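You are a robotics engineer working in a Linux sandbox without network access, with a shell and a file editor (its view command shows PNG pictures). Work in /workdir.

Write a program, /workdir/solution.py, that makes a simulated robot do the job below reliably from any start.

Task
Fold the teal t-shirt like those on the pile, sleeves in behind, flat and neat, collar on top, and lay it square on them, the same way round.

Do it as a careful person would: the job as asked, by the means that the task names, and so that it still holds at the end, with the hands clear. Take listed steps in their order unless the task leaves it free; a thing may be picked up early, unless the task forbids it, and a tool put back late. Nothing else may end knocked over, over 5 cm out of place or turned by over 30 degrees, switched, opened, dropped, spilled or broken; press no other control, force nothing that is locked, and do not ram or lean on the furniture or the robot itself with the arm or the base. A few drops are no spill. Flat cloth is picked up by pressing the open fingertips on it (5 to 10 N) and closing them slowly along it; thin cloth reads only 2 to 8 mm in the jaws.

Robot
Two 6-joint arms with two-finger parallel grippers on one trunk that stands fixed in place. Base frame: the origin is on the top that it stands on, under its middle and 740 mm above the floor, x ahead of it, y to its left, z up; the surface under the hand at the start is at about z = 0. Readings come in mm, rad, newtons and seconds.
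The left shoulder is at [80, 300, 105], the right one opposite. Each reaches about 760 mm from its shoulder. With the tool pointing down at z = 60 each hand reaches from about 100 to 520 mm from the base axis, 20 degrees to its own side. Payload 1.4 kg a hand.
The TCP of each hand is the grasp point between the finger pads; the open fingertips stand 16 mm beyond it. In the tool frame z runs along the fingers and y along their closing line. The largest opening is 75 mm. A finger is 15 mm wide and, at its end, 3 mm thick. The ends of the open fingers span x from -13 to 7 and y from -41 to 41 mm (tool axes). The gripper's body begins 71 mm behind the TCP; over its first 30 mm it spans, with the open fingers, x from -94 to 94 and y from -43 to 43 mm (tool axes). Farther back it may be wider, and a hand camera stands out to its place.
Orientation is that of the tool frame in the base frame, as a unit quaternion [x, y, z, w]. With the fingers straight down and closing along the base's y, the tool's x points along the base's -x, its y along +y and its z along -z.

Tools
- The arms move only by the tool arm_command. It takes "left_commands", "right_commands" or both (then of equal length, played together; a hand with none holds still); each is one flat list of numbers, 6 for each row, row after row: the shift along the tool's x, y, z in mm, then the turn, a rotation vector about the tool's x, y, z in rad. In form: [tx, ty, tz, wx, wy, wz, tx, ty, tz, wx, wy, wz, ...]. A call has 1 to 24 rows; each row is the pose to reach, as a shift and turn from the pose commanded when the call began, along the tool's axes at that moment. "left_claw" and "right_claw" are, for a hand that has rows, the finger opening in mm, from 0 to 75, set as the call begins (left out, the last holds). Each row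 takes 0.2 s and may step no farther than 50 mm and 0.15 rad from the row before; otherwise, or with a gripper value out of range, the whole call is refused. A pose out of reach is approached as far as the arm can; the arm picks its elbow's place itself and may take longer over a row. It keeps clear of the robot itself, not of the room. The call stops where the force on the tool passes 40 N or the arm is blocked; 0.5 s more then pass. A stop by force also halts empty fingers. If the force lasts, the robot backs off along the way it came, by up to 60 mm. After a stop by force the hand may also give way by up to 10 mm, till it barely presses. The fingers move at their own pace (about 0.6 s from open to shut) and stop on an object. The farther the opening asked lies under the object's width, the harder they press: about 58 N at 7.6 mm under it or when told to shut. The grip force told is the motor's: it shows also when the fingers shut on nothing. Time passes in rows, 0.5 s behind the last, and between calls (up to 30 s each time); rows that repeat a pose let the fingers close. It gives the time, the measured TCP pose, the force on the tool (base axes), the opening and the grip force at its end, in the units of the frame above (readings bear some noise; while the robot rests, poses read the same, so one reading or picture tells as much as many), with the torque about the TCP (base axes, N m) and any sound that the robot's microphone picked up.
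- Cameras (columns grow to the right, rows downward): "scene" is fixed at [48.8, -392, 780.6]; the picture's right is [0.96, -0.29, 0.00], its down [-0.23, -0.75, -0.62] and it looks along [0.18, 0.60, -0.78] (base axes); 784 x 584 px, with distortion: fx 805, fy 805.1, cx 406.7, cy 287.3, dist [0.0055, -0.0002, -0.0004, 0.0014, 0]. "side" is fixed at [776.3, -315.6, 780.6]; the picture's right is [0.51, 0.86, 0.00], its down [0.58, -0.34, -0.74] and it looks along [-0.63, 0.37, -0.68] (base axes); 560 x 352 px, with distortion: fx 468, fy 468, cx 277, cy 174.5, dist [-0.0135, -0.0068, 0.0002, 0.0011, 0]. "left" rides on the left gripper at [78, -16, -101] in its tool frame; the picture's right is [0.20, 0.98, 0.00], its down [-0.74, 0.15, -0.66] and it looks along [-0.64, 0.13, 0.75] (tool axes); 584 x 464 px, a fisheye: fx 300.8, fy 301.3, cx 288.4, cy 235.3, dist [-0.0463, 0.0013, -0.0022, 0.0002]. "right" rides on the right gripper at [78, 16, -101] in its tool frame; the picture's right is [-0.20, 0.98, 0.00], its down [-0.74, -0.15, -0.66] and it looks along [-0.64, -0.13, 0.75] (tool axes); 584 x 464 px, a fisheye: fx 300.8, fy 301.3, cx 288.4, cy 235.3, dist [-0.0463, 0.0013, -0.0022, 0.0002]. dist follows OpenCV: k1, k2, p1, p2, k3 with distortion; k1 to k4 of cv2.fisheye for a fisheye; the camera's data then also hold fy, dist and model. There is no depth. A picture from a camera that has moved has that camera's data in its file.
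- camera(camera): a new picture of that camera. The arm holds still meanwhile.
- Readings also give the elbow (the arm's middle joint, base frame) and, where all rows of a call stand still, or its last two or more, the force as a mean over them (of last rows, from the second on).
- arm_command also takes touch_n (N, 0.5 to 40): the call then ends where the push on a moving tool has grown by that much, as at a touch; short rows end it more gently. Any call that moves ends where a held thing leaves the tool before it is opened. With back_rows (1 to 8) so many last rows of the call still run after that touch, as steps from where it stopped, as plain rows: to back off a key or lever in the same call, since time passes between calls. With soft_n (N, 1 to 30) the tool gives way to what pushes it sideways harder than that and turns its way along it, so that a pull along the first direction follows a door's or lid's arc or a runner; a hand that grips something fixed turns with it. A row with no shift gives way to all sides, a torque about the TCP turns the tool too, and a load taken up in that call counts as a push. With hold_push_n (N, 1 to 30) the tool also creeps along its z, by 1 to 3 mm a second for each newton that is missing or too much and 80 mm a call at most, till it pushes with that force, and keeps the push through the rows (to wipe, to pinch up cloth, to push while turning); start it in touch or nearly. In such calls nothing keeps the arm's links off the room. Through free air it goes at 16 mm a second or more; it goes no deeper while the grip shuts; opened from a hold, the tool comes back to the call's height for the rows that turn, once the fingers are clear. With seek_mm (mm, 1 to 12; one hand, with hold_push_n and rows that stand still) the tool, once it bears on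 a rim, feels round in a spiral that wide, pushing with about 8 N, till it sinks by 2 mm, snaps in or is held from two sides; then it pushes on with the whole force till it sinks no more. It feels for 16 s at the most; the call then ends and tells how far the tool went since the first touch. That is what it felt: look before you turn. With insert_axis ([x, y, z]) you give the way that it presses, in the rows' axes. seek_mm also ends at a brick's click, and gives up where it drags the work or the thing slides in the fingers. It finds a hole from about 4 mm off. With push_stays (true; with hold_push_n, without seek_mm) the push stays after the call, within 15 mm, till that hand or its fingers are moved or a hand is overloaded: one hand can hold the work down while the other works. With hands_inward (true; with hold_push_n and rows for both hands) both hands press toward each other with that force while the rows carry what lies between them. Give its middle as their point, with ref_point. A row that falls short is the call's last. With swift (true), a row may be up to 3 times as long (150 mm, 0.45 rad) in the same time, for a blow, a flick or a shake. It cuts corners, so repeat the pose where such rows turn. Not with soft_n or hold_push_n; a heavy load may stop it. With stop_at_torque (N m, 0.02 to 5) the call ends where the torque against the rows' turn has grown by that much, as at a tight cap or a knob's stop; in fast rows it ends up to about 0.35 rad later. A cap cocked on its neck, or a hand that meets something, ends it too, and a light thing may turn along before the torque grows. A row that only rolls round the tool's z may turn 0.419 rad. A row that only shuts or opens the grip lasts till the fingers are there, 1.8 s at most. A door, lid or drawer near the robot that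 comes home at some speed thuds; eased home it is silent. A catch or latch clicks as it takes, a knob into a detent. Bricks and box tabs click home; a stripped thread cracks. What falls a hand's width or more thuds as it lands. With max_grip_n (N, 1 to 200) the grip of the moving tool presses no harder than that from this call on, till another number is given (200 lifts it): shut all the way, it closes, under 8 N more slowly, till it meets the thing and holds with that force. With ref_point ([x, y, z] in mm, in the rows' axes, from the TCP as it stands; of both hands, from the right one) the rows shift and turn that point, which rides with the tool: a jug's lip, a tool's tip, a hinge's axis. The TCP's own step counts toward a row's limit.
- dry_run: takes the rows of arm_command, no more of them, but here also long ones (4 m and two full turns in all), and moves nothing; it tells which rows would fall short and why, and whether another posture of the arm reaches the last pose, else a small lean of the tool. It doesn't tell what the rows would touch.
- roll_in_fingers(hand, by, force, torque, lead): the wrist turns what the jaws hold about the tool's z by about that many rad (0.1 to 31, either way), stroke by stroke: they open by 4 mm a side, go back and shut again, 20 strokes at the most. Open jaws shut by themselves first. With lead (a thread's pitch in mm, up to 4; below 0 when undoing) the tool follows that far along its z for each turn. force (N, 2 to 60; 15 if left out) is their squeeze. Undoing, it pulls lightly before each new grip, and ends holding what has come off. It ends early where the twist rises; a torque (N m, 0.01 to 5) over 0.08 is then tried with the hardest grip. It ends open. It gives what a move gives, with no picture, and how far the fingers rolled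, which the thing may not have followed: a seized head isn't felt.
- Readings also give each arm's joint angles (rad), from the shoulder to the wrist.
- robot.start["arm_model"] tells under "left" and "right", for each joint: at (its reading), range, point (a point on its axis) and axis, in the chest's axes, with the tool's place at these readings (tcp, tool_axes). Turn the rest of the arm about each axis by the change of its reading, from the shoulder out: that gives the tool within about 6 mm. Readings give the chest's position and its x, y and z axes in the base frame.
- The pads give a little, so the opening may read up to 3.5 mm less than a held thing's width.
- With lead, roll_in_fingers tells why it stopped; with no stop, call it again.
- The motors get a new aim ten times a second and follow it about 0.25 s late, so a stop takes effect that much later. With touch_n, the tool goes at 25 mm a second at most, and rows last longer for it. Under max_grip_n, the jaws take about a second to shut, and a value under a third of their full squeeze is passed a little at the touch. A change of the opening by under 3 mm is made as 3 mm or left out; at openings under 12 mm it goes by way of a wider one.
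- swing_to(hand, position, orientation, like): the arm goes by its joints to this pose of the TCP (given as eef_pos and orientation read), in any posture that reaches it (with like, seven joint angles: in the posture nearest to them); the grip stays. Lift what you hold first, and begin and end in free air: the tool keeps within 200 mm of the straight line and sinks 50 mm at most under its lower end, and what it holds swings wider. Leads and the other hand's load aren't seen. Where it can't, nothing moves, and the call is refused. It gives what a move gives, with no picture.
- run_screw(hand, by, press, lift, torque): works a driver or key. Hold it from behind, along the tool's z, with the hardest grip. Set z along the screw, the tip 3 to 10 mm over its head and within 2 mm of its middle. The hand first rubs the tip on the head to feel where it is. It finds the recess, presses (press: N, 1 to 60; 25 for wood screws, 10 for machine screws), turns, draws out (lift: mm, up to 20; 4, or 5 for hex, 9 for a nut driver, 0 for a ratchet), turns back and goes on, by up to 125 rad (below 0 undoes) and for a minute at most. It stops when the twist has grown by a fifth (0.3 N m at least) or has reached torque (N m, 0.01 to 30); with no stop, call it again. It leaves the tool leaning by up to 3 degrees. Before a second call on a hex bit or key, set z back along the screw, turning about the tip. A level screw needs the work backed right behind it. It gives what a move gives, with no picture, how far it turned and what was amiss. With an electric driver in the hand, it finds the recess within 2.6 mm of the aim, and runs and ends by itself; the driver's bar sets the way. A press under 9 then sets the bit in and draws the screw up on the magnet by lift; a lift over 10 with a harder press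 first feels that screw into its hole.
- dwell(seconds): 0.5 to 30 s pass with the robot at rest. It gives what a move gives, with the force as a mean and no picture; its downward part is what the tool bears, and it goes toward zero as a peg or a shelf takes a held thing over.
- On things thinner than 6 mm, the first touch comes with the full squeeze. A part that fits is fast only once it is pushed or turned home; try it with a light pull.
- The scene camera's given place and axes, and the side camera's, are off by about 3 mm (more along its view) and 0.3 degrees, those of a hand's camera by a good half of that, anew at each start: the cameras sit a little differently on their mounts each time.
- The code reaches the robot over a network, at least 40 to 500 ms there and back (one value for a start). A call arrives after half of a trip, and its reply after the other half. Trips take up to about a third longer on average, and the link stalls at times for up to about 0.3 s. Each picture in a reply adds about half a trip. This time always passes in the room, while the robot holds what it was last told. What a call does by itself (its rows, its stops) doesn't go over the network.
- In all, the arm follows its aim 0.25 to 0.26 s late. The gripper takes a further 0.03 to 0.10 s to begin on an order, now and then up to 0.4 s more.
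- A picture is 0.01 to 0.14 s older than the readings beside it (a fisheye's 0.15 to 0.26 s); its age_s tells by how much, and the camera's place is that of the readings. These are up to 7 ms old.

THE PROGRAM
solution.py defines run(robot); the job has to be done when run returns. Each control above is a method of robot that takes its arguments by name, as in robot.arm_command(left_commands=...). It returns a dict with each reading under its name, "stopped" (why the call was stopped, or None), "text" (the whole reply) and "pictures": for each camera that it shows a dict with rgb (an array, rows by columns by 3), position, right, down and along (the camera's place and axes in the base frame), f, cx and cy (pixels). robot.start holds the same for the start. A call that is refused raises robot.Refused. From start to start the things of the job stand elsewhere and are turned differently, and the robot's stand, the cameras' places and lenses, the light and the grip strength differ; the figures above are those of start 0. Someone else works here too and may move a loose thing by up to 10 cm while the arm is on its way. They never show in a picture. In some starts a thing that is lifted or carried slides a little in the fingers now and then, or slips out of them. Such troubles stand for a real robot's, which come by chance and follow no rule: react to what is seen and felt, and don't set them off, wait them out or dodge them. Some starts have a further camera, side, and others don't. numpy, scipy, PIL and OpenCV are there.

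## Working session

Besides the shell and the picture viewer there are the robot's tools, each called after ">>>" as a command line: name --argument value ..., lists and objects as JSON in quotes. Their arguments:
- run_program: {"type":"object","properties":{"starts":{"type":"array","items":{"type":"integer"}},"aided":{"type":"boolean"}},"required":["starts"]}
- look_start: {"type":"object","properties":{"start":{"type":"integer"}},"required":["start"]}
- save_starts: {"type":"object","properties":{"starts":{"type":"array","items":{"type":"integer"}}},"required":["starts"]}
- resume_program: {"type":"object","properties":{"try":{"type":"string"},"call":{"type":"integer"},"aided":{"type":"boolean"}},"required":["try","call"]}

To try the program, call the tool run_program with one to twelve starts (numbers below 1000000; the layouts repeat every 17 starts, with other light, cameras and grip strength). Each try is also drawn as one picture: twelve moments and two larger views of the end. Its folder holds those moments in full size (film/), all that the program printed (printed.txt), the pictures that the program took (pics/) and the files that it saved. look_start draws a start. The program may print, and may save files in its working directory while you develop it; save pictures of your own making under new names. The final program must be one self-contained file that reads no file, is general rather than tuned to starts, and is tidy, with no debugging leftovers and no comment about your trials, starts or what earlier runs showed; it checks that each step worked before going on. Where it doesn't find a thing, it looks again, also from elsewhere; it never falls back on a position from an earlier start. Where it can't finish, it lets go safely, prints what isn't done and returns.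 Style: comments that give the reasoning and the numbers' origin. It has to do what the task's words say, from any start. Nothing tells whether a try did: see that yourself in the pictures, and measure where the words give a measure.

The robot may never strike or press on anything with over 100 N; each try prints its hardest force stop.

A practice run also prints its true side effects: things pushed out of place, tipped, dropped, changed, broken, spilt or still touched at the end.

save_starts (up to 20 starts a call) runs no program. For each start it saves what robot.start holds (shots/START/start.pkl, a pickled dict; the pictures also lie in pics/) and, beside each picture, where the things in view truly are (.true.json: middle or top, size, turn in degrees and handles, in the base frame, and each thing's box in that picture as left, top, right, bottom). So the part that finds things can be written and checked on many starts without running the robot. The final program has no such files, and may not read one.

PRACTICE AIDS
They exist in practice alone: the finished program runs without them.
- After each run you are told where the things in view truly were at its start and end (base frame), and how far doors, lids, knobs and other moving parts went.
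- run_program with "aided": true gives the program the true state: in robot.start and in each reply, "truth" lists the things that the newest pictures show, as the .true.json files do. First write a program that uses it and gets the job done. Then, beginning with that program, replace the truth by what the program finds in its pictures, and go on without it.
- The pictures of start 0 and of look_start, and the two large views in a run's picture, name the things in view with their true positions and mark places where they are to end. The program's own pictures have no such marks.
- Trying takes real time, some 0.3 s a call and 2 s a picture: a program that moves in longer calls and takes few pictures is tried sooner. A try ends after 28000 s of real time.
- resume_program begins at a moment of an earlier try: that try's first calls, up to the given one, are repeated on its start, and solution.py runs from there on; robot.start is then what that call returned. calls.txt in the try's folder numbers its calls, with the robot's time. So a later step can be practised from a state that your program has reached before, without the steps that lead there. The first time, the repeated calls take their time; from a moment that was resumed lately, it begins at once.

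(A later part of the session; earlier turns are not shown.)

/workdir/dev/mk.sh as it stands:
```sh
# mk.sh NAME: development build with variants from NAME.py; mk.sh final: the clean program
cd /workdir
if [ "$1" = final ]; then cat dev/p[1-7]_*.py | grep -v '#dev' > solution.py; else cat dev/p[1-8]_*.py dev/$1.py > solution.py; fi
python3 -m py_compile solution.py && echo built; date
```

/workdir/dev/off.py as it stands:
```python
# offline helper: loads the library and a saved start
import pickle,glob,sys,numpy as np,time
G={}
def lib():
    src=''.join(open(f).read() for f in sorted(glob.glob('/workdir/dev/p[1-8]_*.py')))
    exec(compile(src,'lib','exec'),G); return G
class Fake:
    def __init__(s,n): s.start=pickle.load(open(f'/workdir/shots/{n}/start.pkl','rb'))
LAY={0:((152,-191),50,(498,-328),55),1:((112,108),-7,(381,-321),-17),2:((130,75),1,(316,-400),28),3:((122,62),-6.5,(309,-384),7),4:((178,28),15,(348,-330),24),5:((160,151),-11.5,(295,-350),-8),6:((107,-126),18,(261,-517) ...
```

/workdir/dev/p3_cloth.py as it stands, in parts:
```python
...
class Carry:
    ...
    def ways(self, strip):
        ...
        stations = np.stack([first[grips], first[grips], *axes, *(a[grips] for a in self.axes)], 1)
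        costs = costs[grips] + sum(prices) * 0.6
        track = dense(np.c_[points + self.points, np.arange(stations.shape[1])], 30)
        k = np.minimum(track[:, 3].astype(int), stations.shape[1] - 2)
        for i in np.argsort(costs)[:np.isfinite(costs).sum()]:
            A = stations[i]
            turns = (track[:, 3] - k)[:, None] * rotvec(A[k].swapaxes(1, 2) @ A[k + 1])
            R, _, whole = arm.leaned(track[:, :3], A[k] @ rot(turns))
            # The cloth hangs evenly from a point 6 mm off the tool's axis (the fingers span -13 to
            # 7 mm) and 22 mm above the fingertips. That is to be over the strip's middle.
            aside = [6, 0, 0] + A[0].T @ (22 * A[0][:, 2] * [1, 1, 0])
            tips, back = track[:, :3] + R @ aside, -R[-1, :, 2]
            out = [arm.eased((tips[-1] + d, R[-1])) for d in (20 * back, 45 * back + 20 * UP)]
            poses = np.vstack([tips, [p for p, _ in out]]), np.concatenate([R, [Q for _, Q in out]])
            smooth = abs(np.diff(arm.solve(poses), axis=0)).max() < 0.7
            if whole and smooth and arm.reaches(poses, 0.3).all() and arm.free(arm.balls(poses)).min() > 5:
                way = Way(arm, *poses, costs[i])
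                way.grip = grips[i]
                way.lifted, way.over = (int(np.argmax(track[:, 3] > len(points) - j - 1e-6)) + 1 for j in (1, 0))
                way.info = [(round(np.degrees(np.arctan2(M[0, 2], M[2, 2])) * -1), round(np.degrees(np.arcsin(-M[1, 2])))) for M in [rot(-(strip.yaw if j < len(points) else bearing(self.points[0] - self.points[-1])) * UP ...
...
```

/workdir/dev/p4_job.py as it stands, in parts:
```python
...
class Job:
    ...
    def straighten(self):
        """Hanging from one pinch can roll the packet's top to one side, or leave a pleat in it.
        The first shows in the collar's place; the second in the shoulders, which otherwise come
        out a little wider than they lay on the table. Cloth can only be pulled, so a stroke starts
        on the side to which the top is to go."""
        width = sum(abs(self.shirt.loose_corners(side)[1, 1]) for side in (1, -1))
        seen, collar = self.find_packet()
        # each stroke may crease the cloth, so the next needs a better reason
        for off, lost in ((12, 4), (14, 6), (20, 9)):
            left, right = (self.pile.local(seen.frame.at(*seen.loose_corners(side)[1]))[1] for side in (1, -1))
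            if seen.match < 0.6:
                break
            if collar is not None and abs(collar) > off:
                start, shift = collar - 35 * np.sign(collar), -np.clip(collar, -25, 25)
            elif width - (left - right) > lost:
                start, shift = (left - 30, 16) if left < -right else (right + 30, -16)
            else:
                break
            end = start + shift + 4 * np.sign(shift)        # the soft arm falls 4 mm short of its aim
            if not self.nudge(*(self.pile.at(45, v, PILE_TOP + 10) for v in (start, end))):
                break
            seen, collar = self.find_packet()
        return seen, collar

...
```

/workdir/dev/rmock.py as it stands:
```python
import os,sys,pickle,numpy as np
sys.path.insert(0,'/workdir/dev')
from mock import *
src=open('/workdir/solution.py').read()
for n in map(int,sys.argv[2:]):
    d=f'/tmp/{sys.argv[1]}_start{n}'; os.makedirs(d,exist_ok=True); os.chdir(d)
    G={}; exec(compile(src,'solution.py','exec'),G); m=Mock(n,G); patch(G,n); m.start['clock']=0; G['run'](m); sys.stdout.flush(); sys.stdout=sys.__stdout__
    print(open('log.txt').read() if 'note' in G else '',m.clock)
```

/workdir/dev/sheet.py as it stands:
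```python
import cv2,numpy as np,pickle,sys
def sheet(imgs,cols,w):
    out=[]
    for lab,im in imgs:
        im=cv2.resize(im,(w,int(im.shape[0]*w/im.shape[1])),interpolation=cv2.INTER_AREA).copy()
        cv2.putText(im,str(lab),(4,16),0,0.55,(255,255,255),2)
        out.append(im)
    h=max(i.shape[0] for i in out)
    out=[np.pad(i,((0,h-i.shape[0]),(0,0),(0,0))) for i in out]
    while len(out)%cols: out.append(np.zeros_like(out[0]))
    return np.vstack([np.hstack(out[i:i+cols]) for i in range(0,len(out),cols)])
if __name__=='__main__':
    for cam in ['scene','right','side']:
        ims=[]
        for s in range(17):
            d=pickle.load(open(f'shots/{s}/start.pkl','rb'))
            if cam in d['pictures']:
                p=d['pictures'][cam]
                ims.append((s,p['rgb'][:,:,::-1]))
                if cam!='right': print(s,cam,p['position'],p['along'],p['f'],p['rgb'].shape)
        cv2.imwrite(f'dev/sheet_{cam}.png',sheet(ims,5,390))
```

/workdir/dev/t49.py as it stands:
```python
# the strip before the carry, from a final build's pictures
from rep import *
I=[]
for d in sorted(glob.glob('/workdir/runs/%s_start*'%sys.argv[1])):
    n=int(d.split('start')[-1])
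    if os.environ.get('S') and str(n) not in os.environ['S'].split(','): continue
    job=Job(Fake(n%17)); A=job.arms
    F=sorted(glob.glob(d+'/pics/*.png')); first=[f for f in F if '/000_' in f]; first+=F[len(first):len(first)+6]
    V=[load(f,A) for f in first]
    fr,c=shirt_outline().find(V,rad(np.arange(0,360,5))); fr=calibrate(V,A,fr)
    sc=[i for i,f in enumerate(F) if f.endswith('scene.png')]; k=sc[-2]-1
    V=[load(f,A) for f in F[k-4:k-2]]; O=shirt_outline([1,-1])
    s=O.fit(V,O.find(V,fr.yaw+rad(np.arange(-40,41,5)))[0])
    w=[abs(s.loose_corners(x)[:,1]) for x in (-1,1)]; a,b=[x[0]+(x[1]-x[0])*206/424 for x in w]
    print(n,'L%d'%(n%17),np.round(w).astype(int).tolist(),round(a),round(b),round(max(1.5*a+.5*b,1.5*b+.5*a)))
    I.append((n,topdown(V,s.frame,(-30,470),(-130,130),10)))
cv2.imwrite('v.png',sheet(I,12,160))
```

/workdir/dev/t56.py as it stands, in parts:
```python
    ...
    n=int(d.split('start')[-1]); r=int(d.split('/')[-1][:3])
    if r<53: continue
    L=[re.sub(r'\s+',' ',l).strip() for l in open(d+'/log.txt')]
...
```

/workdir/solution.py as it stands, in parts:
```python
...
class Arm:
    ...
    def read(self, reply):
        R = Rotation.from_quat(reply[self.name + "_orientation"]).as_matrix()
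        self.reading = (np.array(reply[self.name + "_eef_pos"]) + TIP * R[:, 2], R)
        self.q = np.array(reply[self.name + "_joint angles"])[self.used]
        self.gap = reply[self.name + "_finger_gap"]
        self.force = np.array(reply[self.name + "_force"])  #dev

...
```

```bash
cd /workdir/dev; cat p2_see.py
```

```text
# ---------------------------------------------------------------- seeing

class View:
    """A picture, sorted into teal cloth, yellow cloth and bare top, with its camera."""

    def __init__(self, picture, arm=None):
        self.picture, self.arm = picture, arm
        self.place = np.array(picture["position"], float)
        self.axes = np.array([picture[k] for k in ("right", "down", "along")], float)
        self.error_map = arm.error_map(arm.q) if arm else None
        self.own = np.zeros(6)      # this picture's own shift and turn, beyond its arm's error
        r, g, b = cv2.split(cv2.GaussianBlur(picture["rgb"].astype(np.float32), (0, 0), 0.8))
        total = r + g + b + 30      # the 30 keeps the grain of dark parts from counting as colour
        # Shares of the brightness hold under shadows and exposure. Green less red: teal 0.1 to
        # 0.3, the top -0.08 to -0.2, the robot near 0. Green less blue: yellow over 0.2.
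        self.green, self.warm = (g - r) / total, (g - b) / total
        self.bright = total  #dev
        self.teal = (self.green > 0.06) & (self.warm > -0.05) & (total > 95)
        self.yellow = (self.warm + self.green > 0.125) & (self.green < 0.02) & (total > 150)
        self.bare = (self.green < -0.055) & (self.warm + self.green < 0.07) & (total > 110)

    def camera(self):
        """The camera's true place and axes."""
        e = self.own.copy()
        if self.arm:
            a = self.error_map @ self.arm.error
            e += np.r_[a[:3] + np.cross(a[3:], self.place), a[3:]]
        return self.place + e[:3], self.axes @ rot(e[3:]).T

    def lens(self, x, y, z):
        """Directions in the camera's axes to pixels."""
        p = self.picture
        k = p.get("dist", np.zeros(5))
        if p.get("model") == "fisheye":
            r = np.hypot(x, y)
            t = np.arctan2(r, z)
            s = t * (1 + t**2 * (k[0] + t**2 * (k[1] + t**2 * (k[2] + t**2 * k[3])))) / np.maximum(r, 1e-9)
            a, b, seen = x * s, y * s, t < 1.04      # the lens's circle ends at about 61 degrees
        else:
            x, y = x / np.maximum(z, 1e-3), y / np.maximum(z, 1e-3)
            r = np.minimum(x * x + y * y, 2.0)
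            s = 1 + r * (k[0] + r * (k[1] + r * k[4]))
            a = x * s + 2 * k[2] * x * y + k[3] * (r + 2 * x * x)
            b = y * s + 2 * k[3] * x * y + k[2] * (r + 2 * y * y)
            seen = r < 2.0
        return np.where(seen, p["f"] * a + p["cx"], -9), np.where(seen, p.get("fy", p["f"]) * b + p["cy"], -9)

    def rays(self, pixels):
        """Pixels to unit directions in the camera's axes."""
        p = self.picture
        K = np.array([[p["f"], 0, p["cx"]], [0, p.get("fy", p["f"]), p["cy"]], [0, 0, 1.0]])
        if len(pixels) == 0:
            return np.zeros((0, 3))
        undo = cv2.fisheye.undistortPoints if p.get("model") == "fisheye" else cv2.undistortPoints
        flat = undo(np.asarray(pixels, float)[:, None], K, np.asarray(p.get("dist", np.zeros(5)), float))[:, 0]
        d = np.c_[flat, np.ones(len(flat))]
        return d / np.linalg.norm(d, axis=1)[:, None]

    def sample(self, image, points):
        """The image's values where these points of the room appear; 0 outside the picture."""
        place, axes = self.camera()
        x, y = self.lens(*np.moveaxis((points - place) @ axes.T, -1, 0))
        return cv2.remap(image.astype(np.float32), x.astype(np.float32), y.astype(np.float32), cv2.INTER_LINEAR)

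    def rim(self, colour):
        """Rays, in the camera's axes, to where that cloth ends against what it lies on (not where
        it is hidden). The loose bound lies halfway between cloth and top, in the blur's middle."""
        def near(mask, size):
            return cv2.dilate(mask.astype(np.uint8), np.ones((size, size), np.uint8)) > 0
        if colour == "teal":
            loose, under = self.green > 0.02, self.bare | self.yellow
        else:
            loose, under = (self.warm + self.green > 0.09) & (self.green < 0.02), self.bare
        core = cv2.morphologyEx(getattr(self, colour).astype(np.uint8), cv2.MORPH_OPEN, np.ones((3, 3), np.uint8))
        rows, columns = np.nonzero(loose & near(~loose, 3) & near(core, 5) & near(under, 7))
        rays = self.rays(np.c_[columns, rows])
        return rays[(rays @ self.camera()[1])[:, 2] < -0.35]     # flatter rays are too unsure


def on_level(eyes, rays, z):
    """Where rays from these eyes meet the level z."""
    return eyes + rays * ((z - eyes[..., 2]) / np.minimum(rays[:, 2], -1e-3))[:, None]


def grid(frame, u, v, z, cell):
    """Points of a level patch: rows go along u, columns along v."""
    a, b = np.meshgrid(np.arange(*u, cell), np.arange(*v, cell), indexing="ij")
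    return frame.origin + a[..., None] * frame.u + b[..., None] * frame.v + z * UP


def vote(views, points, colour):
    """For each point +1 where the views show that colour, -1 for another, 0 where none sees it.
    A view counts the more, the more steeply it looks down on the point."""
    total, weight = 0.0, 1e-3
    for view in views:
        d = points - view.camera()[0]
        steep = (d[..., 2] ** 2 / (d ** 2).sum(-1)) ** 2
        known = view.sample(view.teal | view.yellow | view.bare, points) * steep
        total = total + 2 * view.sample(getattr(view, colour), points) * steep - known
        weight = weight + known
    return total / weight


class Outline:
    """The outline of a piece of cloth. Its corners go round clockwise; each is a row of u, v, the
    rim's height there, and the spreads by which it may lie elsewhere along u and v."""

    def __init__(self, colour, corners):
        self.colour, self.corners = colour, np.array(corners, float)
        sides = np.roll(self.corners[:, :2], -1, 0) - self.corners[:, :2]
        counts = length(sides).astype(int) + 1
        side = np.repeat(np.arange(len(sides)), counts)
        t = np.concatenate([np.arange(n) / n for n in counts])[:, None]
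        one = np.eye(len(sides))
        self.shares = one[side] * (1 - t) + np.roll(one, -1, 0)[side] * t      # of each corner in each point
        self.points = self.shares @ self.corners[:, :3]
        self.normals = unit(sides)[side, ::-1] * [-1, 1]
        self.tree = cKDTree(self.points[:, :2])

    @classmethod
    def of_halves(cls, colour, left, right):
        """Both halves are given as if on the left, from the bottom to the top."""
        return cls(colour, [(u, -v, *rest) for u, v, *rest in right[::-1] if v] + left)

    def stiff(self):
        return Outline(self.colour, self.corners * [1, 1, 1, 0, 0])

    def offsets(self, local):
        """How far outside the outline points lie, their plain distance, and its nearest points."""
        distance, i = self.tree.query(local)
        return ((local - self.points[i, :2]) * self.normals[i]).sum(1), distance, i

    def find(self, views, yaws):
        """The rough frame, among these headings, in which the outline best covers its colour, and
        how well: 1 where all inside shows that colour."""
        cell, u, v = 8.0, (-300, 1000), (-1000, 1000)
        points = grid(Frame((0, 0), 0), u, v, self.corners[:, 2].mean(), cell)
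        seen = vote(views, points, self.colour).astype(np.float32)
        middle = self.points[:, :2].mean(0)
        corners = self.corners[:, :2] - middle
        half = int(length(corners).max() / cell) + 2
        best = (-np.inf, None)
        for yaw in yaws:
            turned = corners @ rot([0, 0, yaw])[:2, :2].T / cell + half
            shape = np.zeros((2 * half + 1,) * 2, np.float32)
            cv2.fillPoly(shape, [np.round(turned[:, ::-1] * 16).astype(np.int32)], 1.0, shift=4)
            _, score, _, (j, i) = cv2.minMaxLoc(cv2.matchTemplate(seen, shape, cv2.TM_CCORR))
            if score > best[0]:
                centre = Frame((u[0] + (i + half) * cell, v[0] + (j + half) * cell), yaw)
                best = (score, Frame(centre.at(*-middle), yaw), score / shape.sum())
        return best[1:]

    def fit(self, views, frame):
        """Draw the frame and the loose corners onto the rim that the views show."""
        rays = [view.rim(self.colour) @ view.camera()[1] for view in views]
        rays = [r[::len(r) // 600 + 1] for r in rays]
        eyes = np.repeat([view.camera()[0] for view in views], [len(r) for r in rays], 0)
        rays = np.vstack(rays)
        loose = self.corners[:, 3:] > 0
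        middle = self.points[:, 0].mean()
        stiffness = np.r_[1e-3, 1e-3, 10, self.corners[:, 3:][loose] ** -2.0]
        outline, z = self, self.corners[:, 2].mean()
        for tolerance in (30, 30, 20, 15, 10, 7, 5, 5):
            local = frame.local(on_level(eyes, rays, z))
            miss, distance, i = outline.offsets(local)
            n, z = outline.normals[i], outline.points[i, 2]
            J = np.c_[n, (local[:, 0] - middle) * n[:, 1] - local[:, 1] * n[:, 0],
                      (outline.shares[i, :, None] * n[:, None])[:, loose]]
            # neighbouring points err alike, so each is given 15 mm; far ones belong to other things
            weight = 1 / 15 ** 2 / (1 + (distance / tolerance) ** 2) ** 2
            off = np.r_[0, 0, 0, (outline.corners - self.corners)[:, :2][loose]]
            step = np.linalg.solve(J.T @ (J * weight[:, None]) + np.diag(stiffness),
                                   J.T @ (weight * miss) - stiffness * off)
            frame = frame.moved(*step[:3], about=middle)
            corners = outline.corners.copy()
            corners[:, :2][loose] += step[3:]
            outline = Outline(self.colour, corners)
        return Sighting(frame, outline, miss[distance < 120])


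class Sighting:
    """An outline where it was seen, and how far outside it the rim's points lie."""

    def __init__(self, frame, outline, misses):
        self.frame, self.outline, self.misses = frame, outline, misses
        self.match = float(np.sum(abs(misses) < 8) / max(len(misses), 100))     # few points prove little

    def loose_corners(self, side):
        """The u and v of the lower and upper end of a folded side (1 left, -1 right)."""
        c = self.outline.corners
        c = c[(c[:, 4] > 0) & (c[:, 1] * side > 0), :2]
        return c[np.argsort(c[:, 0])]

    def axis(self):
        """The frame midway between two folded sides."""
        low, high = (self.loose_corners(1) + self.loose_corners(-1)) / 2
        slope = (high[1] - low[1]) / (high[0] - low[0])
        return self.frame.moved(0, low[1] - slope * low[0], np.arctan(slope))

    def shift(self, other):
        """The farthest that a corner lies from where another frame would have it."""
        return max(length(self.frame.at(u, v) - other.at(u, v)) for u, v in self.outline.corners[:, :2])


# Outlines in mm, measured in pictures. The shirt's start at the middle of its hem.
CLOTH_Z = 4.0       # the height of the spread shirt's rim
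SPREAD = [(u, v, CLOTH_Z, 0, 0) for u, v in         # hem corner, armpit, sleeve's end, shoulder seam
          [(0, 166), (261, 167), (246, 203), (336, 260), (397, 162)]]
COLLAR = [(u, v, CLOTH_Z, 0, 0) for u, v in [(436, 64), (448, 54), (439, 44), (434, 24), (433, 0)]]
FOLDED = [(0, 65, 13, 0, 10), (424, 87, 13, 0, 10)]     # a side that is folded under: a roll, seen at 13 mm
# The top shirt of the pile, from its middle: bottom fold, side, shoulder, collar.
PILE_HALF = [(u, v, 27, 0, 0) for u, v in [(-113, 0), (-111, 45), (-105, 81), (-93, 87), (-30, 90), (78, 92),
                                           (89, 89), (99, 62), (109, 51), (102, 38), (98, 15), (97, 0)]]
PILE = Outline.of_halves("yellow", PILE_HALF, PILE_HALF)
PILE_SIZE = np.array([229.0, 189.0])
PILE_TOP = 42.0
# The folded shirt on the pile, from the pile's middle. Its four corners may lie anywhere near.
PACKET_HALF = [(-113, 78, 58, 20, 20), (92, 90, 55, 10, 20)] + [(u - 329, v, 58, 0, 0) for u, v, *_ in COLLAR]
PACKET = Outline.of_halves("teal", PACKET_HALF, PACKET_HALF)


def shirt_outline(folded=()):
    """The shirt with these sides folded under."""
    return Outline.of_halves("teal", *((FOLDED if side in folded else SPREAD) + COLLAR for side in (1, -1)))


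def find_collar(views, pile):
    """The v of the collar's middle on the packet, or None. The collar's rim is too wavy to tell
    that, but its seam shows as a dark U, about 100 mm wide and 35 deep, some 60 mm high."""
    points, t = grid(pile, (20, 130), (-100, 101), 60, 1.0), np.linspace(-1.25, 1.25, 80)
    seams = [np.c_[60 + half * np.sin(t), 8 + depth * (1 - np.cos(t)) + skew * np.sin(t)]
             for half, depth, skew in product((46, 53, 60), (38, 50, 62), (-8, 0, 8))]
    seams = [cv2.polylines(np.zeros((60, 121), np.float32), [s.round().astype(np.int32)], False, 1, 2) for s in seams]
    scores = 0.0
    for view in views:
        light = view.sample(np.log(view.picture["rgb"][..., 1] + 20.0), points)
        dark = np.clip(cv2.GaussianBlur(light, (0, 0), 4) - cv2.GaussianBlur(light, (0, 0), 1.5), -0.04, 0.04)
        dark *= cv2.erode(view.sample(view.teal, points), np.ones((9, 9))) > 0.9
        scores += np.max([cv2.matchTemplate(dark, s / s.sum(), cv2.TM_CCORR).max(0) for s in seams], 0) / len(views)
    return float(np.argmax(scores) - 40) if scores.max() > 0.014 else None      # the seam is 2 to 3 % darker


def calibrate(views, arms, frame):
    """Fit the shirt's frame, both arms' errors and each picture's own small error together, so
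    that the rims in all pictures fall on the outline. Gives the frame."""
    shirt = shirt_outline()
    rims = [v.rim("teal") for v in views]
    rims = [r[::len(r) // 250 + 1] for r in rims]
    first = {h: 3 + 12 * i for i, h in enumerate(HANDS)}
    size = 27 + 6 * len(views)
    # a fixed camera is good to 3 mm and 0.3 degrees (robot's data); a hand's adds its joints' play
    own = [[1.5] * 3 + [.007] * 3 if v.arm else [3.0] * 3 + [.005] * 3 for v in views]
    spread = np.r_[1e3, 1e3, 10, Arm.ERROR_SPREAD, Arm.ERROR_SPREAD, np.ravel(own)]
    for tolerance in (30, 30, 20, 15, 10, 7, 5, 4, 3, 3, 3, 3):
        off = np.r_[0, 0, 0, np.ravel([arms[h].error - Arm.ERROR_MEAN for h in HANDS]),
                    np.ravel([v.own for v in views])]
        H, g = np.diag(spread ** -2.0), -off / spread ** 2
        for k, (view, rays) in enumerate(zip(views, rims)):
            if len(rays) < 20:
                continue
            eye, axes = view.camera()
            points = on_level(eye, rays @ axes, CLOTH_Z)
            miss, distance, i = shirt.offsets(frame.local(points))
            n, d = shirt.normals[i] @ [frame.u, frame.v], points - eye
            pull = n - np.outer((n * d).sum(1) / d[:, 2], UP)   # the miss's change as the ray shifts
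            J = np.zeros((len(miss), size))
            J[:, :2], J[:, 2] = -n[:, :2], -np.cross(points - frame.origin, n)[:, 2]
            J[:, 27 + 6 * k:33 + 6 * k] = np.c_[pull, np.cross(d, pull)]
            if view.arm:
                at = first[view.arm.name]
                J[:, at:at + 12] = np.c_[pull, np.cross(points, pull)] @ view.error_map
            # neighbouring rim points err alike: each is given 5 mm, more where the ray lies flat
            weight = 1 / (25 * (pull ** 2).sum(1)) / (1 + (distance / tolerance) ** 2) ** 2
            H, g = H + J.T @ (J * weight[:, None]), g - J.T @ (weight * miss)
        step = np.linalg.solve(H, g)
        frame = Frame(frame.origin[:2] + step[:2], frame.yaw + step[2])
        for h in HANDS:
            arms[h].error = arms[h].error + step[first[h]:first[h] + 12]
        for k, view in enumerate(views):
            view.own = view.own + step[27 + 6 * k:33 + 6 * k]
    return frame


def look_pose(arm, azimuth, reach, z, spin=0.0, pitch=0.0):
    """A pose by its bearing from the arm's foot (degrees, towards the other arm) and distance."""
    yaw = -arm.side * rad(azimuth)
    return arm.base + reach * heading(yaw) + z * UP, tool(yaw - arm.side * rad(spin), rad(pitch))


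def vantage(arm, points, lowest=130):
    """The pose from which a hand's camera looks most steeply down on all these points. The camera
    sits at (78, -16 on the left hand, -117) from the fingertips; it sees from 1 degree before the
    tool's axis up to the shut fingers, and 45 degrees to each side."""
    toward = bearing(points.mean(0) - arm.base)
    reach, aside, z, lean, spin = (a.ravel() for a in np.meshgrid(
        np.arange(150, 560, 30), rad(np.arange(-24, 25, 8)), lowest + np.arange(0, 100, 30),
        rad(np.arange(0, 37, 9)), rad(np.arange(-90, 91, 30))))
    out = heading(toward + aside)
    tips = arm.base + reach[:, None] * out + z[:, None] * UP
    R = rot(lean[:, None] * np.cross(out, UP)) @ rot((toward + aside + spin)[:, None] * UP) @ tool(0.0)
    eye = np.array([78, -16 * arm.side, -117])
    rays = points - (tips + R @ eye)[:, None]
    x, y, ahead = np.moveaxis(rays @ R, -1, 0)
    beside, behind = eye[1] - eye[0] * y / np.minimum(x, -1), eye[2] - eye[0] * ahead / np.minimum(x, -1)
    seen = (x < -0.02 * ahead) & (abs(y) < ahead) & ((behind > 15) | (abs(beside) > 20 - 0.8 * behind) & (behind > -50))
    score = (seen * (1 - unit(rays)[..., 2])).mean(1) - 0.02 * abs(spin)
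    order = np.argsort(-score * arm.reaches((tips, R)))[:200]
    best = order[np.argmax(arm.free(arm.balls((tips[order], R[order]))) > 20)]
    return tips[best], R[best]
```

```bash
cd /workdir/dev; sed -i 's/if r<53: continue/if r<53 or r==59: continue/' t56.py; python3 t56.py
```

```text
L n flip pitch radial tang lat e.v reach hovv skew0 near0
slopes [ 0.94 -1.08]
 0 32   -1.0    6.0   -5.0    0.8    0.6    0.0  341.4    0.4    7.8   -7.6  sd [0.9 6.6]
 1  3    1.0    6.0   -3.8   -1.2   -3.7    0.8  376.4   -0.7   15.7    0.0  sd [0.4 4.3]
 2  1   -1.0    0.0   -1.3    1.5    0.5    0.5  383.9   -1.5   10.2   -9.9  sd [0. 0.]
 4  3   -1.0    0.0   -3.2    1.2   -0.5    0.5  466.8    1.5   -3.0    1.2  sd [ 1.4 12. ]
 5  5    1.0    1.2   -3.4    0.6   -2.4    0.8  356.4    0.2   -5.8    2.1  sd [ 1.1 10. ]
 7  4   -1.0    0.0   -0.9    0.1   -0.2    0.3  456.4   -2.2   14.0  -10.4  sd [1.4 8.2]
 8  3   -1.0    0.0   -0.5    0.5    0.2    0.5  413.6    2.3  -11.0   10.2  sd [0.8 3.2]
10  4    1.0    0.0   -4.0    0.8   -2.1    0.7  389.9    0.4   -3.9    7.0  sd [0.6 3.2]
11  1   -1.0    0.0   -2.3   -2.0   -2.8    0.5  436.1   -0.5   -1.5   -2.5  sd [0. 0.]
12 32   -1.0    6.0   -4.3    1.9    1.9   -0.0  325.9   -0.7    4.5   -6.9  sd [1.1 7.3]
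13 13   -1.0   12.0   -2.8    1.6    2.1   -0.2  435.5    0.9    8.6   -4.3  sd [1.  9.6]
14  4    1.0    4.5   -4.2    0.2   -3.5    0.9  369.4   -1.0    2.3   -0.9  sd [0.8 3.7]
15  1   -1.0  -12.0   -2.4   -3.2   -4.0    0.6  348.8    6.2    0.0    7.0  sd [0. 0.]
16  2   -1.0   -6.0   -3.8    2.3   -0.3    0.6  296.1   -1.4    2.5   -4.8  sd [1.2 4. ]
lat [4.78 0.49] 9.0 9.0
lat,flip [ 3.   -0.29 -3.09] 8.8 9.0
lat,e.v [  8.42  -1.53 -15.58] 8.5 9.0
lat,pitch [ 1.39 -0.3   0.73] 8.6 9.0
e.v,flip [ 7.18 -9.31  0.83] 8.7 9.0
```

```bash
cd /workdir/dev; python3 - <<'E'
s=open('p3_cloth.py').read()
a='''            # The cloth hangs evenly from a point 6 mm off the tool's axis (the fingers span -13 to
            # 7 mm) and 22 mm above the fingertips. That is to be over the strip's middle.
            aside = [6, 0, 0] + A[0].T @ (22 * A[0][:, 2] * [1, 1, 0])
'''
b='''            # The cloth hangs from the fingers' middle, 3 mm off the tool's axis (they span -13 to
            # 7 mm), where its tuft ends, 22 mm up. That point is to be over the strip's middle.
            aside = [3, 0, 0] + A[0].T @ (22 * A[0][:, 2] * [1, 1, 0])
'''
assert a in s
open('p3_cloth.py','w').write(s.replace(a,b))
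s=open('p4_job.py').read()
a='''        # each stroke may crease the cloth, so the next needs a better reason
'''
b='''        # The first limits are twice what these measures are unsure by. Each stroke may crease the
        # cloth, so the next needs a better reason.
'''
assert a in s
open('p4_job.py','w').write(s.replace(a,b))
E
sh mk.sh final; timeout 500 python3 rmock.py x 3 2>&1 | tail -8; grep -c . ../solution.py; grep -n 'note(\|keep(\|ASIDE' ../solution.py; cp ../solution.py old/final_063.py
```

```text
built
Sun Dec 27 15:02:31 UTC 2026
The packet measures 232 by 180 mm (the pile 229 by 189). Its edges are within 5 mm of the pile's.
Not done: the collar does not show in the middle
 100.29999999999997
1086
```

>>> run_program --starts '[51000,51001,51002,51003,51004,51005,51006,51007,51008,51009,51010,51011]' --aided false

```text
start 51000: the program ran to its end; ended at 133 s after 74 calls; force stops 0; side effects: none; picture: runs/063_start51000/film.png
truly, at the start (base frame, mm): teal t-shirt middle [302.0, -14.0, 2.0], its own corners (two of the hem, then the upper outer ends) [[25.0, -83.0, 2.0], [279.0, -299.0, 2.0], [568.0, -90.0, 3.0], [183.0, 236.0, 3.0]], the middle of its top edge [433.0, 140.0, 2.0], 100% lying open; folded yellow t-shirt middle [498.0, -328.0, 31.0], turned -35.0 degrees; folded red t-shirt middle [507.0, -318.0, 10.0], turned -37.0 degrees; starch tin middle [177.0, 559.0, 159.0], turned -45.0 degrees
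truly, at the end (base frame, mm): teal t-shirt middle [496.0, -336.0, 58.0], its own corners (two of the hem, then the upper outer ends) [[532.0, -283.0, 44.0], [524.0, -271.0, 59.0], [472.0, -254.0, 52.0], [567.0, -312.0, 62.0]], the middle of its top edge [557.0, -249.0, 43.0], 25% lying open; starch tin middle [177.0, 559.0, 159.0], turned -45.0 degrees; folded yellow t-shirt middle [498.0, -328.0, 31.0], turned -35.0 degrees; folded red t-shirt middle [507.0, -318.0, 10.0], turned -37.0 degrees; soap tin middle [85.0, 651.0, 139.0], turned -45.0 degrees
The packet measures 227 by 182 mm (the pile 229 by 189). Its edges are within 4 mm of the pile's.
Its collar is 8 mm off its middle.
The shirt lies folded on the pile.

start 51001: the program ran to its end; ended at 131 s after 74 calls; force stops 0; side effects: none; picture: runs/063_start51001/film.png
truly, at the start (base frame, mm): teal t-shirt middle [342.0, 78.0, 2.0], its own corners (two of the hem, then the upper outer ends) [[134.0, 273.0, 2.0], [91.0, -57.0, 2.0], [423.0, -187.0, 3.0], [489.0, 313.0, 3.0]], the middle of its top edge [543.0, 52.0, 2.0], 100% lying open; folded yellow t-shirt middle [381.0, -321.0, 31.0], turned -107.0 degrees; folded red t-shirt middle [388.0, -331.0, 10.0], turned -109.0 degrees; button tin middle [670.0, -460.0, 146.0], turned -90.0 degrees; starch tin middle [670.0, 520.0, 159.0], turned -90.0 degrees; soap tin middle [670.0, 650.0, 139.0], turned -90.0 degrees
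truly, at the end (base frame, mm): teal t-shirt middle [375.0, -318.0, 56.0], its own corners (two of the hem, then the upper outer ends) [[444.0, -335.0, 48.0], [453.0, -331.0, 49.0], [458.0, -292.0, 58.0], [409.0, -390.0, 52.0]], the middle of its top edge [484.0, -352.0, 51.0], 26% lying open; folded yellow t-shirt middle [381.0, -321.0, 31.0], turned -107.0 degrees; folded red t-shirt middle [388.0, -331.0, 10.0], turned -109.0 degrees; button tin middle [670.0, -460.0, 146.0], turned -90.0 degrees; starch tin middle [670.0, 520.0, 159.0], turned -90.0 degrees
The packet measures 227 by 176 mm (the pile 229 by 189). Its edges are within 12 mm of the pile's.
Its collar is 9 mm off its middle.
The shirt lies folded on the pile.

start 51002: the program ran to its end; ended at 141 s after 66 calls; force stops 0; side effects: none; picture: runs/063_start51002/film.png
truly, at the start (base frame, mm): teal t-shirt middle [361.0, 81.0, 2.0], its own corners (two of the hem, then the upper outer ends) [[126.0, 242.0, 2.0], [133.0, -91.0, 2.0], [481.0, -168.0, 3.0], [470.0, 336.0, 3.0]], the middle of its top edge [564.0, 86.0, 2.0], 100% lying open; folded yellow t-shirt middle [316.0, -400.0, 31.0], turned -62.0 degrees; folded red t-shirt middle [328.0, -405.0, 10.0], turned -64.0 degrees; button tin middle [670.0, -460.0, 146.0], turned -90.0 degrees; starch tin middle [670.0, 520.0, 159.0], turned -90.0 degrees; soap tin middle [670.0, 650.0, 139.0], turned -90.0 degrees
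truly, at the end (base frame, mm): teal t-shirt middle [306.0, -405.0, 57.0], its own corners (two of the hem, then the upper outer ends) [[361.0, -365.0, 50.0], [368.0, -361.0, 49.0], [337.0, -318.0, 54.0], [387.0, -437.0, 51.0]], the middle of its top edge [406.0, -345.0, 43.0], 26% lying open; folded yellow t-shirt middle [316.0, -400.0, 31.0], turned -62.0 degrees; folded red t-shirt middle [328.0, -405.0, 10.0], turned -64.0 degrees; button tin middle [670.0, -460.0, 146.0], turned -90.0 degrees; starch tin middle [670.0, 520.0, 159.0], turned -90.0 degrees
The packet measures 235 by 172 mm (the pile 229 by 189). Its edges are within 11 mm of the pile's.
Its collar is 7 mm off its middle.
The shirt lies folded on the pile.

start 51003: the program ran to its end; ended at 140 s after 68 calls; force stops 0; side effects: none; picture: runs/063_start51003/film.png
truly, at the start (base frame, mm): teal t-shirt middle [352.0, 36.0, 2.0], its own corners (two of the hem, then the upper outer ends) [[141.0, 228.0, 2.0], [103.0, -103.0, 2.0], [437.0, -227.0, 3.0], [494.0, 274.0, 3.0]], the middle of its top edge [554.0, 13.0, 2.0], 100% lying open; folded yellow t-shirt middle [309.0, -384.0, 31.0], turned -83.0 degrees; folded red t-shirt middle [322.0, -386.0, 10.0], turned -85.0 degrees; starch tin middle [620.0, 470.0, 159.0], turned -90.0 degrees; button tin middle [620.0, -510.0, 146.0], turned -90.0 degrees; soap tin middle [620.0, 600.0, 139.0], turned -90.0 degrees
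truly, at the end (base frame, mm): teal t-shirt middle [307.0, -385.0, 58.0], its own corners (two of the hem, then the upper outer ends) [[366.0, -372.0, 48.0], [371.0, -369.0, 51.0], [360.0, -326.0, 60.0], [391.0, -405.0, 62.0]], the middle of its top edge [422.0, -366.0, 39.0], 27% lying open; folded yellow t-shirt middle [309.0, -384.0, 31.0], turned -83.0 degrees; folded red t-shirt middle [322.0, -386.0, 10.0], turned -85.0 degrees; starch tin middle [620.0, 470.0, 159.0], turned -90.0 degrees; button tin middle [620.0, -510.0, 146.0], turned -90.0 degrees
The packet measures 229 by 190 mm (the pile 229 by 189). Its edges are within 9 mm of the pile's.
Its collar is 2 mm off its middle.
The shirt lies folded on the pile.

start 51004: the program ran to its end; ended at 124 s after 74 calls; force stops 0; side effects: none; picture: runs/063_start51004/film.png
truly, at the start (base frame, mm): teal t-shirt middle [402.0, 90.0, 2.0], its own corners (two of the hem, then the upper outer ends) [[134.0, 189.0, 2.0], [223.0, -132.0, 2.0], [579.0, -123.0, 3.0], [445.0, 363.0, 3.0]], the middle of its top edge [597.0, 143.0, 2.0], 100% lying open; folded yellow t-shirt middle [348.0, -330.0, 31.0], turned -66.0 degrees; folded red t-shirt middle [360.0, -333.0, 10.0], turned -69.0 degrees; button tin middle [670.0, -460.0, 146.0], turned -90.0 degrees; starch tin middle [670.0, 520.0, 159.0], turned -90.0 degrees; soap tin middle [670.0, 650.0, 139.0], turned -90.0 degrees
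truly, at the end (base frame, mm): teal t-shirt middle [337.0, -334.0, 58.0], its own corners (two of the hem, then the upper outer ends) [[399.0, -316.0, 53.0], [397.0, -295.0, 59.0], [378.0, -282.0, 59.0], [416.0, -350.0, 72.0]], the middle of its top edge [432.0, -289.0, 43.0], 26% lying open; folded yellow t-shirt middle [348.0, -329.0, 31.0], turned -66.0 degrees; folded red t-shirt middle [360.0, -333.0, 10.0], turned -69.0 degrees; button tin middle [670.0, -460.0, 146.0], turned -90.0 degrees; starch tin middle [670.0, 520.0, 159.0], turned -90.0 degrees
The packet measures 224 by 186 mm (the pile 229 by 189). Its edges are within 11 mm of the pile's.
Its collar is 13 mm off its middle.
The shirt lies folded on the pile.

start 51005: the program ran to its end; ended at 152 s after 88 calls; force stops 0; side effects: none; picture: runs/063_start51005/film.png
truly, at the start (base frame, mm): teal t-shirt middle [387.0, 105.0, 2.0], its own corners (two of the hem, then the upper outer ends) [[193.0, 314.0, 2.0], [127.0, -12.0, 2.0], [449.0, -165.0, 3.0], [550.0, 329.0, 3.0]], the middle of its top edge [586.0, 64.0, 2.0], 100% lying open; folded yellow t-shirt middle [295.0, -350.0, 31.0], turned -98.0 degrees; folded red t-shirt middle [304.0, -365.0, 10.0], turned -101.0 degrees; button tin middle [670.0, -460.0, 146.0], turned -90.0 degrees; starch tin middle [670.0, 520.0, 159.0], turned -90.0 degrees; soap tin middle [670.0, 650.0, 139.0], turned -90.0 degrees
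truly, at the end (base frame, mm): teal t-shirt middle [290.0, -342.0, 55.0], its own corners (two of the hem, then the upper outer ends) [[338.0, -332.0, 47.0], [346.0, -340.0, 48.0], [353.0, -310.0, 43.0], [347.0, -406.0, 49.0]], the middle of its top edge [413.0, -371.0, 34.0], 27% lying open; folded yellow t-shirt middle [295.0, -350.0, 31.0], turned -98.0 degrees; folded red t-shirt middle [304.0, -365.0, 10.0], turned -101.0 degrees; button tin middle [670.0, -460.0, 146.0], turned -90.0 degrees; starch tin middle [670.0, 520.0, 159.0], turned -90.0 degrees
The packet measures 240 by 164 mm (the pile 229 by 189). Its edges are within 15 mm of the pile's.
Its collar is 5 mm off its middle.
Not done: the packet's size is over 25 mm from the pile's

start 51006: the program ran to its end; ended at 113 s after 66 calls; force stops 0; side effects: none; picture: runs/063_start51006/film.png
truly, at the start (base frame, mm): teal t-shirt middle [328.0, -55.0, 2.0], its own corners (two of the hem, then the upper outer ends) [[56.0, 32.0, 2.0], [159.0, -285.0, 2.0], [514.0, -260.0, 3.0], [359.0, 220.0, 3.0]], the middle of its top edge [521.0, 7.0, 2.0], 100% lying open; starch tin middle [570.0, 370.0, 159.0], turned -90.0 degrees; soap tin middle [570.0, 500.0, 139.0], turned -90.0 degrees; folded yellow t-shirt middle [261.0, -517.0, 31.0], turned -116.0 degrees; folded red t-shirt middle [265.0, -524.0, 10.0], turned -119.0 degrees; button tin middle [570.0, -610.0, 146.0], turned -90.0 degrees
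truly, at the end (base frame, mm): teal t-shirt middle [249.0, -521.0, 56.0], its own corners (two of the hem, then the upper outer ends) [[313.0, -544.0, 49.0], [296.0, -548.0, 58.0], [334.0, -533.0, 45.0], [287.0, -594.0, 66.0]], the middle of its top edge [354.0, -560.0, 43.0], 28% lying open; folded yellow t-shirt middle [261.0, -517.0, 31.0], turned -116.0 degrees; starch tin middle [570.0, 370.0, 159.0], turned -90.0 degrees; folded red t-shirt middle [265.0, -524.0, 10.0], turned -119.0 degrees; button tin middle [570.0, -610.0, 146.0], turned -90.0 degrees
The packet measures 233 by 199 mm (the pile 229 by 189). Its edges are within 9 mm of the pile's.
Its collar is 15 mm off its middle.
The shirt lies folded on the pile.

start 51007: the program ran to its end; ended at 120 s after 74 calls; force stops 0; side effects: none; picture: runs/063_start51007/film.png
truly, at the start (base frame, mm): teal t-shirt middle [353.0, 84.0, 2.0], its own corners (two of the hem, then the upper outer ends) [[89.0, -23.0, 2.0], [364.0, -193.0, 7.0], [628.0, 45.0, 3.0], [202.0, 316.0, 2.0]], the middle of its top edge [462.0, 255.0, 2.0], 100% lying open; folded yellow t-shirt middle [423.0, -302.0, 31.0], turned -16.0 degrees; folded red t-shirt middle [435.0, -297.0, 10.0], turned -18.0 degrees
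truly, at the end (base frame, mm): teal t-shirt middle [419.0, -310.0, 57.0], its own corners (two of the hem, then the upper outer ends) [[408.0, -221.0, 52.0], [428.0, -243.0, 57.0], [387.0, -233.0, 63.0], [487.0, -281.0, 57.0]], the middle of its top edge [455.0, -201.0, 43.0], 26% lying open; folded yellow t-shirt middle [423.0, -302.0, 31.0], turned -16.0 degrees; folded red t-shirt middle [435.0, -297.0, 10.0], turned -18.0 degrees
The packet measures 234 by 173 mm (the pile 229 by 189). Its edges are within 13 mm of the pile's.
Its collar is 14 mm off its middle.
The shirt lies folded on the pile.

start 51008: the program ran to its end; ended at 114 s after 75 calls; force stops 0; side effects: none; picture: runs/063_start51008/film.png
truly, at the start (base frame, mm): teal t-shirt middle [397.0, 91.0, 2.0], its own corners (two of the hem, then the upper outer ends) [[159.0, 248.0, 2.0], [172.0, -84.0, 2.0], [522.0, -156.0, 3.0], [502.0, 348.0, 3.0]], the middle of its top edge [600.0, 99.0, 2.0], 100% lying open; folded yellow t-shirt middle [352.0, -386.0, 31.0], turned -68.0 degrees; folded red t-shirt middle [365.0, -389.0, 10.0], turned -70.0 degrees; button tin middle [670.0, -460.0, 146.0], turned -90.0 degrees; starch tin middle [670.0, 520.0, 159.0], turned -90.0 degrees; soap tin middle [670.0, 650.0, 139.0], turned -90.0 degrees
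truly, at the end (base frame, mm): teal t-shirt middle [350.0, -414.0, 55.0], its own corners (two of the hem, then the upper outer ends) [[405.0, -408.0, 51.0], [408.0, -390.0, 45.0], [388.0, -328.0, 50.0], [439.0, -431.0, 65.0]], the middle of its top edge [459.0, -372.0, 43.0], 27% lying open; folded yellow t-shirt middle [352.0, -386.0, 31.0], turned -68.0 degrees; folded red t-shirt middle [365.0, -389.0, 10.0], turned -70.0 degrees; button tin middle [670.0, -460.0, 146.0], turned -90.0 degrees; starch tin middle [670.0, 520.0, 159.0], turned -90.0 degrees
The packet measures 234 by 174 mm (the pile 229 by 189). Its edges are within 12 mm of the pile's.
Its collar is 0 mm off its middle.
The shirt lies folded on the pile.

start 51009: the program ran to its end; ended at 120 s after 67 calls; force stops 0; side effects: none; picture: runs/063_start51009/film.png
truly, at the start (base frame, mm): teal t-shirt middle [377.0, 86.0, 2.0], its own corners (two of the hem, then the upper outer ends) [[105.0, 173.0, 2.0], [208.0, -144.0, 2.0], [563.0, -119.0, 3.0], [408.0, 361.0, 3.0]], the middle of its top edge [570.0, 148.0, 2.0], 100% lying open; folded yellow t-shirt middle [365.0, -392.0, 31.0], turned -100.0 degrees; folded red t-shirt middle [373.0, -406.0, 10.0], turned -102.0 degrees; button tin middle [620.0, -460.0, 146.0], turned -90.0 degrees; starch tin middle [620.0, 520.0, 159.0], turned -90.0 degrees; soap tin middle [620.0, 650.0, 139.0], turned -90.0 degrees
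truly, at the end (base frame, mm): teal t-shirt middle [348.0, -394.0, 58.0], its own corners (two of the hem, then the upper outer ends) [[412.0, -404.0, 45.0], [398.0, -452.0, 46.0], [431.0, -350.0, 44.0], [412.0, -455.0, 58.0]], the middle of its top edge [467.0, -423.0, 43.0], 27% lying open; folded yellow t-shirt middle [364.0, -392.0, 31.0], turned -100.0 degrees; folded red t-shirt middle [373.0, -406.0, 10.0], turned -102.0 degrees; button tin middle [620.0, -460.0, 146.0], turned -90.0 degrees; starch tin middle [620.0, 520.0, 159.0], turned -90.0 degrees
The packet measures 240 by 185 mm (the pile 229 by 189). Its edges are within 13 mm of the pile's.
Its collar is 9 mm off its middle.
The shirt lies folded on the pile.

start 51010: the program ran to its end; ended at 120 s after 67 calls; force stops 0; side effects: none; picture: runs/063_start51010/film.png
truly, at the start (base frame, mm): teal t-shirt middle [335.0, 29.0, 2.0], its own corners (two of the hem, then the upper outer ends) [[75.0, 146.0, 2.0], [141.0, -180.0, 2.0], [498.0, -195.0, 3.0], [397.0, 299.0, 3.0]], the middle of its top edge [534.0, 70.0, 2.0], 100% lying open; folded yellow t-shirt middle [287.0, -400.0, 31.0], turned -118.0 degrees; folded red t-shirt middle [291.0, -407.0, 10.0], turned -120.0 degrees; starch tin middle [620.0, 470.0, 159.0], turned -90.0 degrees; button tin middle [620.0, -510.0, 146.0], turned -90.0 degrees; soap tin middle [620.0, 600.0, 139.0], turned -90.0 degrees
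truly, at the end (base frame, mm): teal t-shirt middle [277.0, -394.0, 57.0], its own corners (two of the hem, then the upper outer ends) [[318.0, -420.0, 48.0], [328.0, -419.0, 45.0], [362.0, -375.0, 43.0], [317.0, -466.0, 49.0]], the middle of its top edge [389.0, -454.0, 43.0], 28% lying open; folded yellow t-shirt middle [287.0, -400.0, 31.0], turned -118.0 degrees; folded red t-shirt middle [291.0, -407.0, 10.0], turned -120.0 degrees; starch tin middle [620.0, 470.0, 159.0], turned -90.0 degrees; button tin middle [620.0, -510.0, 146.0], turned -90.0 degrees; soap tin middle [620.0, 600.0, 139.0], turned -90.0 degrees
The packet measures 233 by 185 mm (the pile 229 by 189). Its edges are within 5 mm of the pile's.
Its collar is 9 mm off its middle.
The shirt lies folded on the pile.

start 51011: the program ran to its end; ended at 130 s after 75 calls; force stops 0; side effects: none; picture: runs/063_start51011/film.png
truly, at the start (base frame, mm): teal t-shirt middle [382.0, 68.0, 2.0], its own corners (two of the hem, then the upper outer ends) [[112.0, 160.0, 2.0], [209.0, -159.0, 2.0], [565.0, -140.0, 3.0], [418.0, 342.0, 3.0]], the middle of its top edge [576.0, 127.0, 2.0], 100% lying open; folded yellow t-shirt middle [299.0, -408.0, 31.0], turned -76.0 degrees; folded red t-shirt middle [312.0, -407.0, 10.0], turned -78.0 degrees; button tin middle [620.0, -460.0, 146.0], turned -90.0 degrees; starch tin middle [620.0, 520.0, 159.0], turned -90.0 degrees; soap tin middle [620.0, 650.0, 139.0], turned -90.0 degrees
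truly, at the end (base frame, mm): teal t-shirt middle [289.0, -412.0, 56.0], its own corners (two of the hem, then the upper outer ends) [[346.0, -391.0, 46.0], [344.0, -380.0, 53.0], [328.0, -324.0, 51.0], [365.0, -445.0, 62.0]], the middle of its top edge [401.0, -387.0, 43.0], 26% lying open; folded yellow t-shirt middle [299.0, -408.0, 31.0], turned -76.0 degrees; folded red t-shirt middle [312.0, -407.0, 10.0], turned -78.0 degrees; button tin middle [620.0, -460.0, 146.0], turned -90.0 degrees; starch tin middle [620.0, 520.0, 159.0], turned -90.0 degrees
The packet measures 239 by 181 mm (the pile 229 by 189). Its edges are within 10 mm of the pile's.
Its collar is 4 mm off its middle.
The shirt lies folded on the pile.
```

```bash
cd /workdir/dev; python3 rep.py 063; cp v.png v1.png; python3 t49.py 063
```

```text
51000 L0 [[66, 87], [66, 90]] 76 77 154
51001 L1 [[68, 90], [67, 79]] 78 73 154
51002 L2 [[71, 82], [69, 82]] 77 75 153
51003 L3 [[71, 90], [71, 92]] 80 81 162
51004 L4 [[71, 90], [71, 91]] 80 81 161
51005 L5 [[73, 85], [71, 86]] 79 78 158
51006 L6 [[64, 98], [63, 88]] 80 75 158
51007 L7 [[73, 86], [76, 91]] 79 83 164
51008 L8 [[67, 90], [66, 88]] 78 77 156
51009 L9 [[70, 83], [69, 92]] 76 80 158
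51010 L10 [[68, 88], [68, 92]] 78 80 158
51011 L11 [[66, 84], [66, 88]] 75 77 153
```

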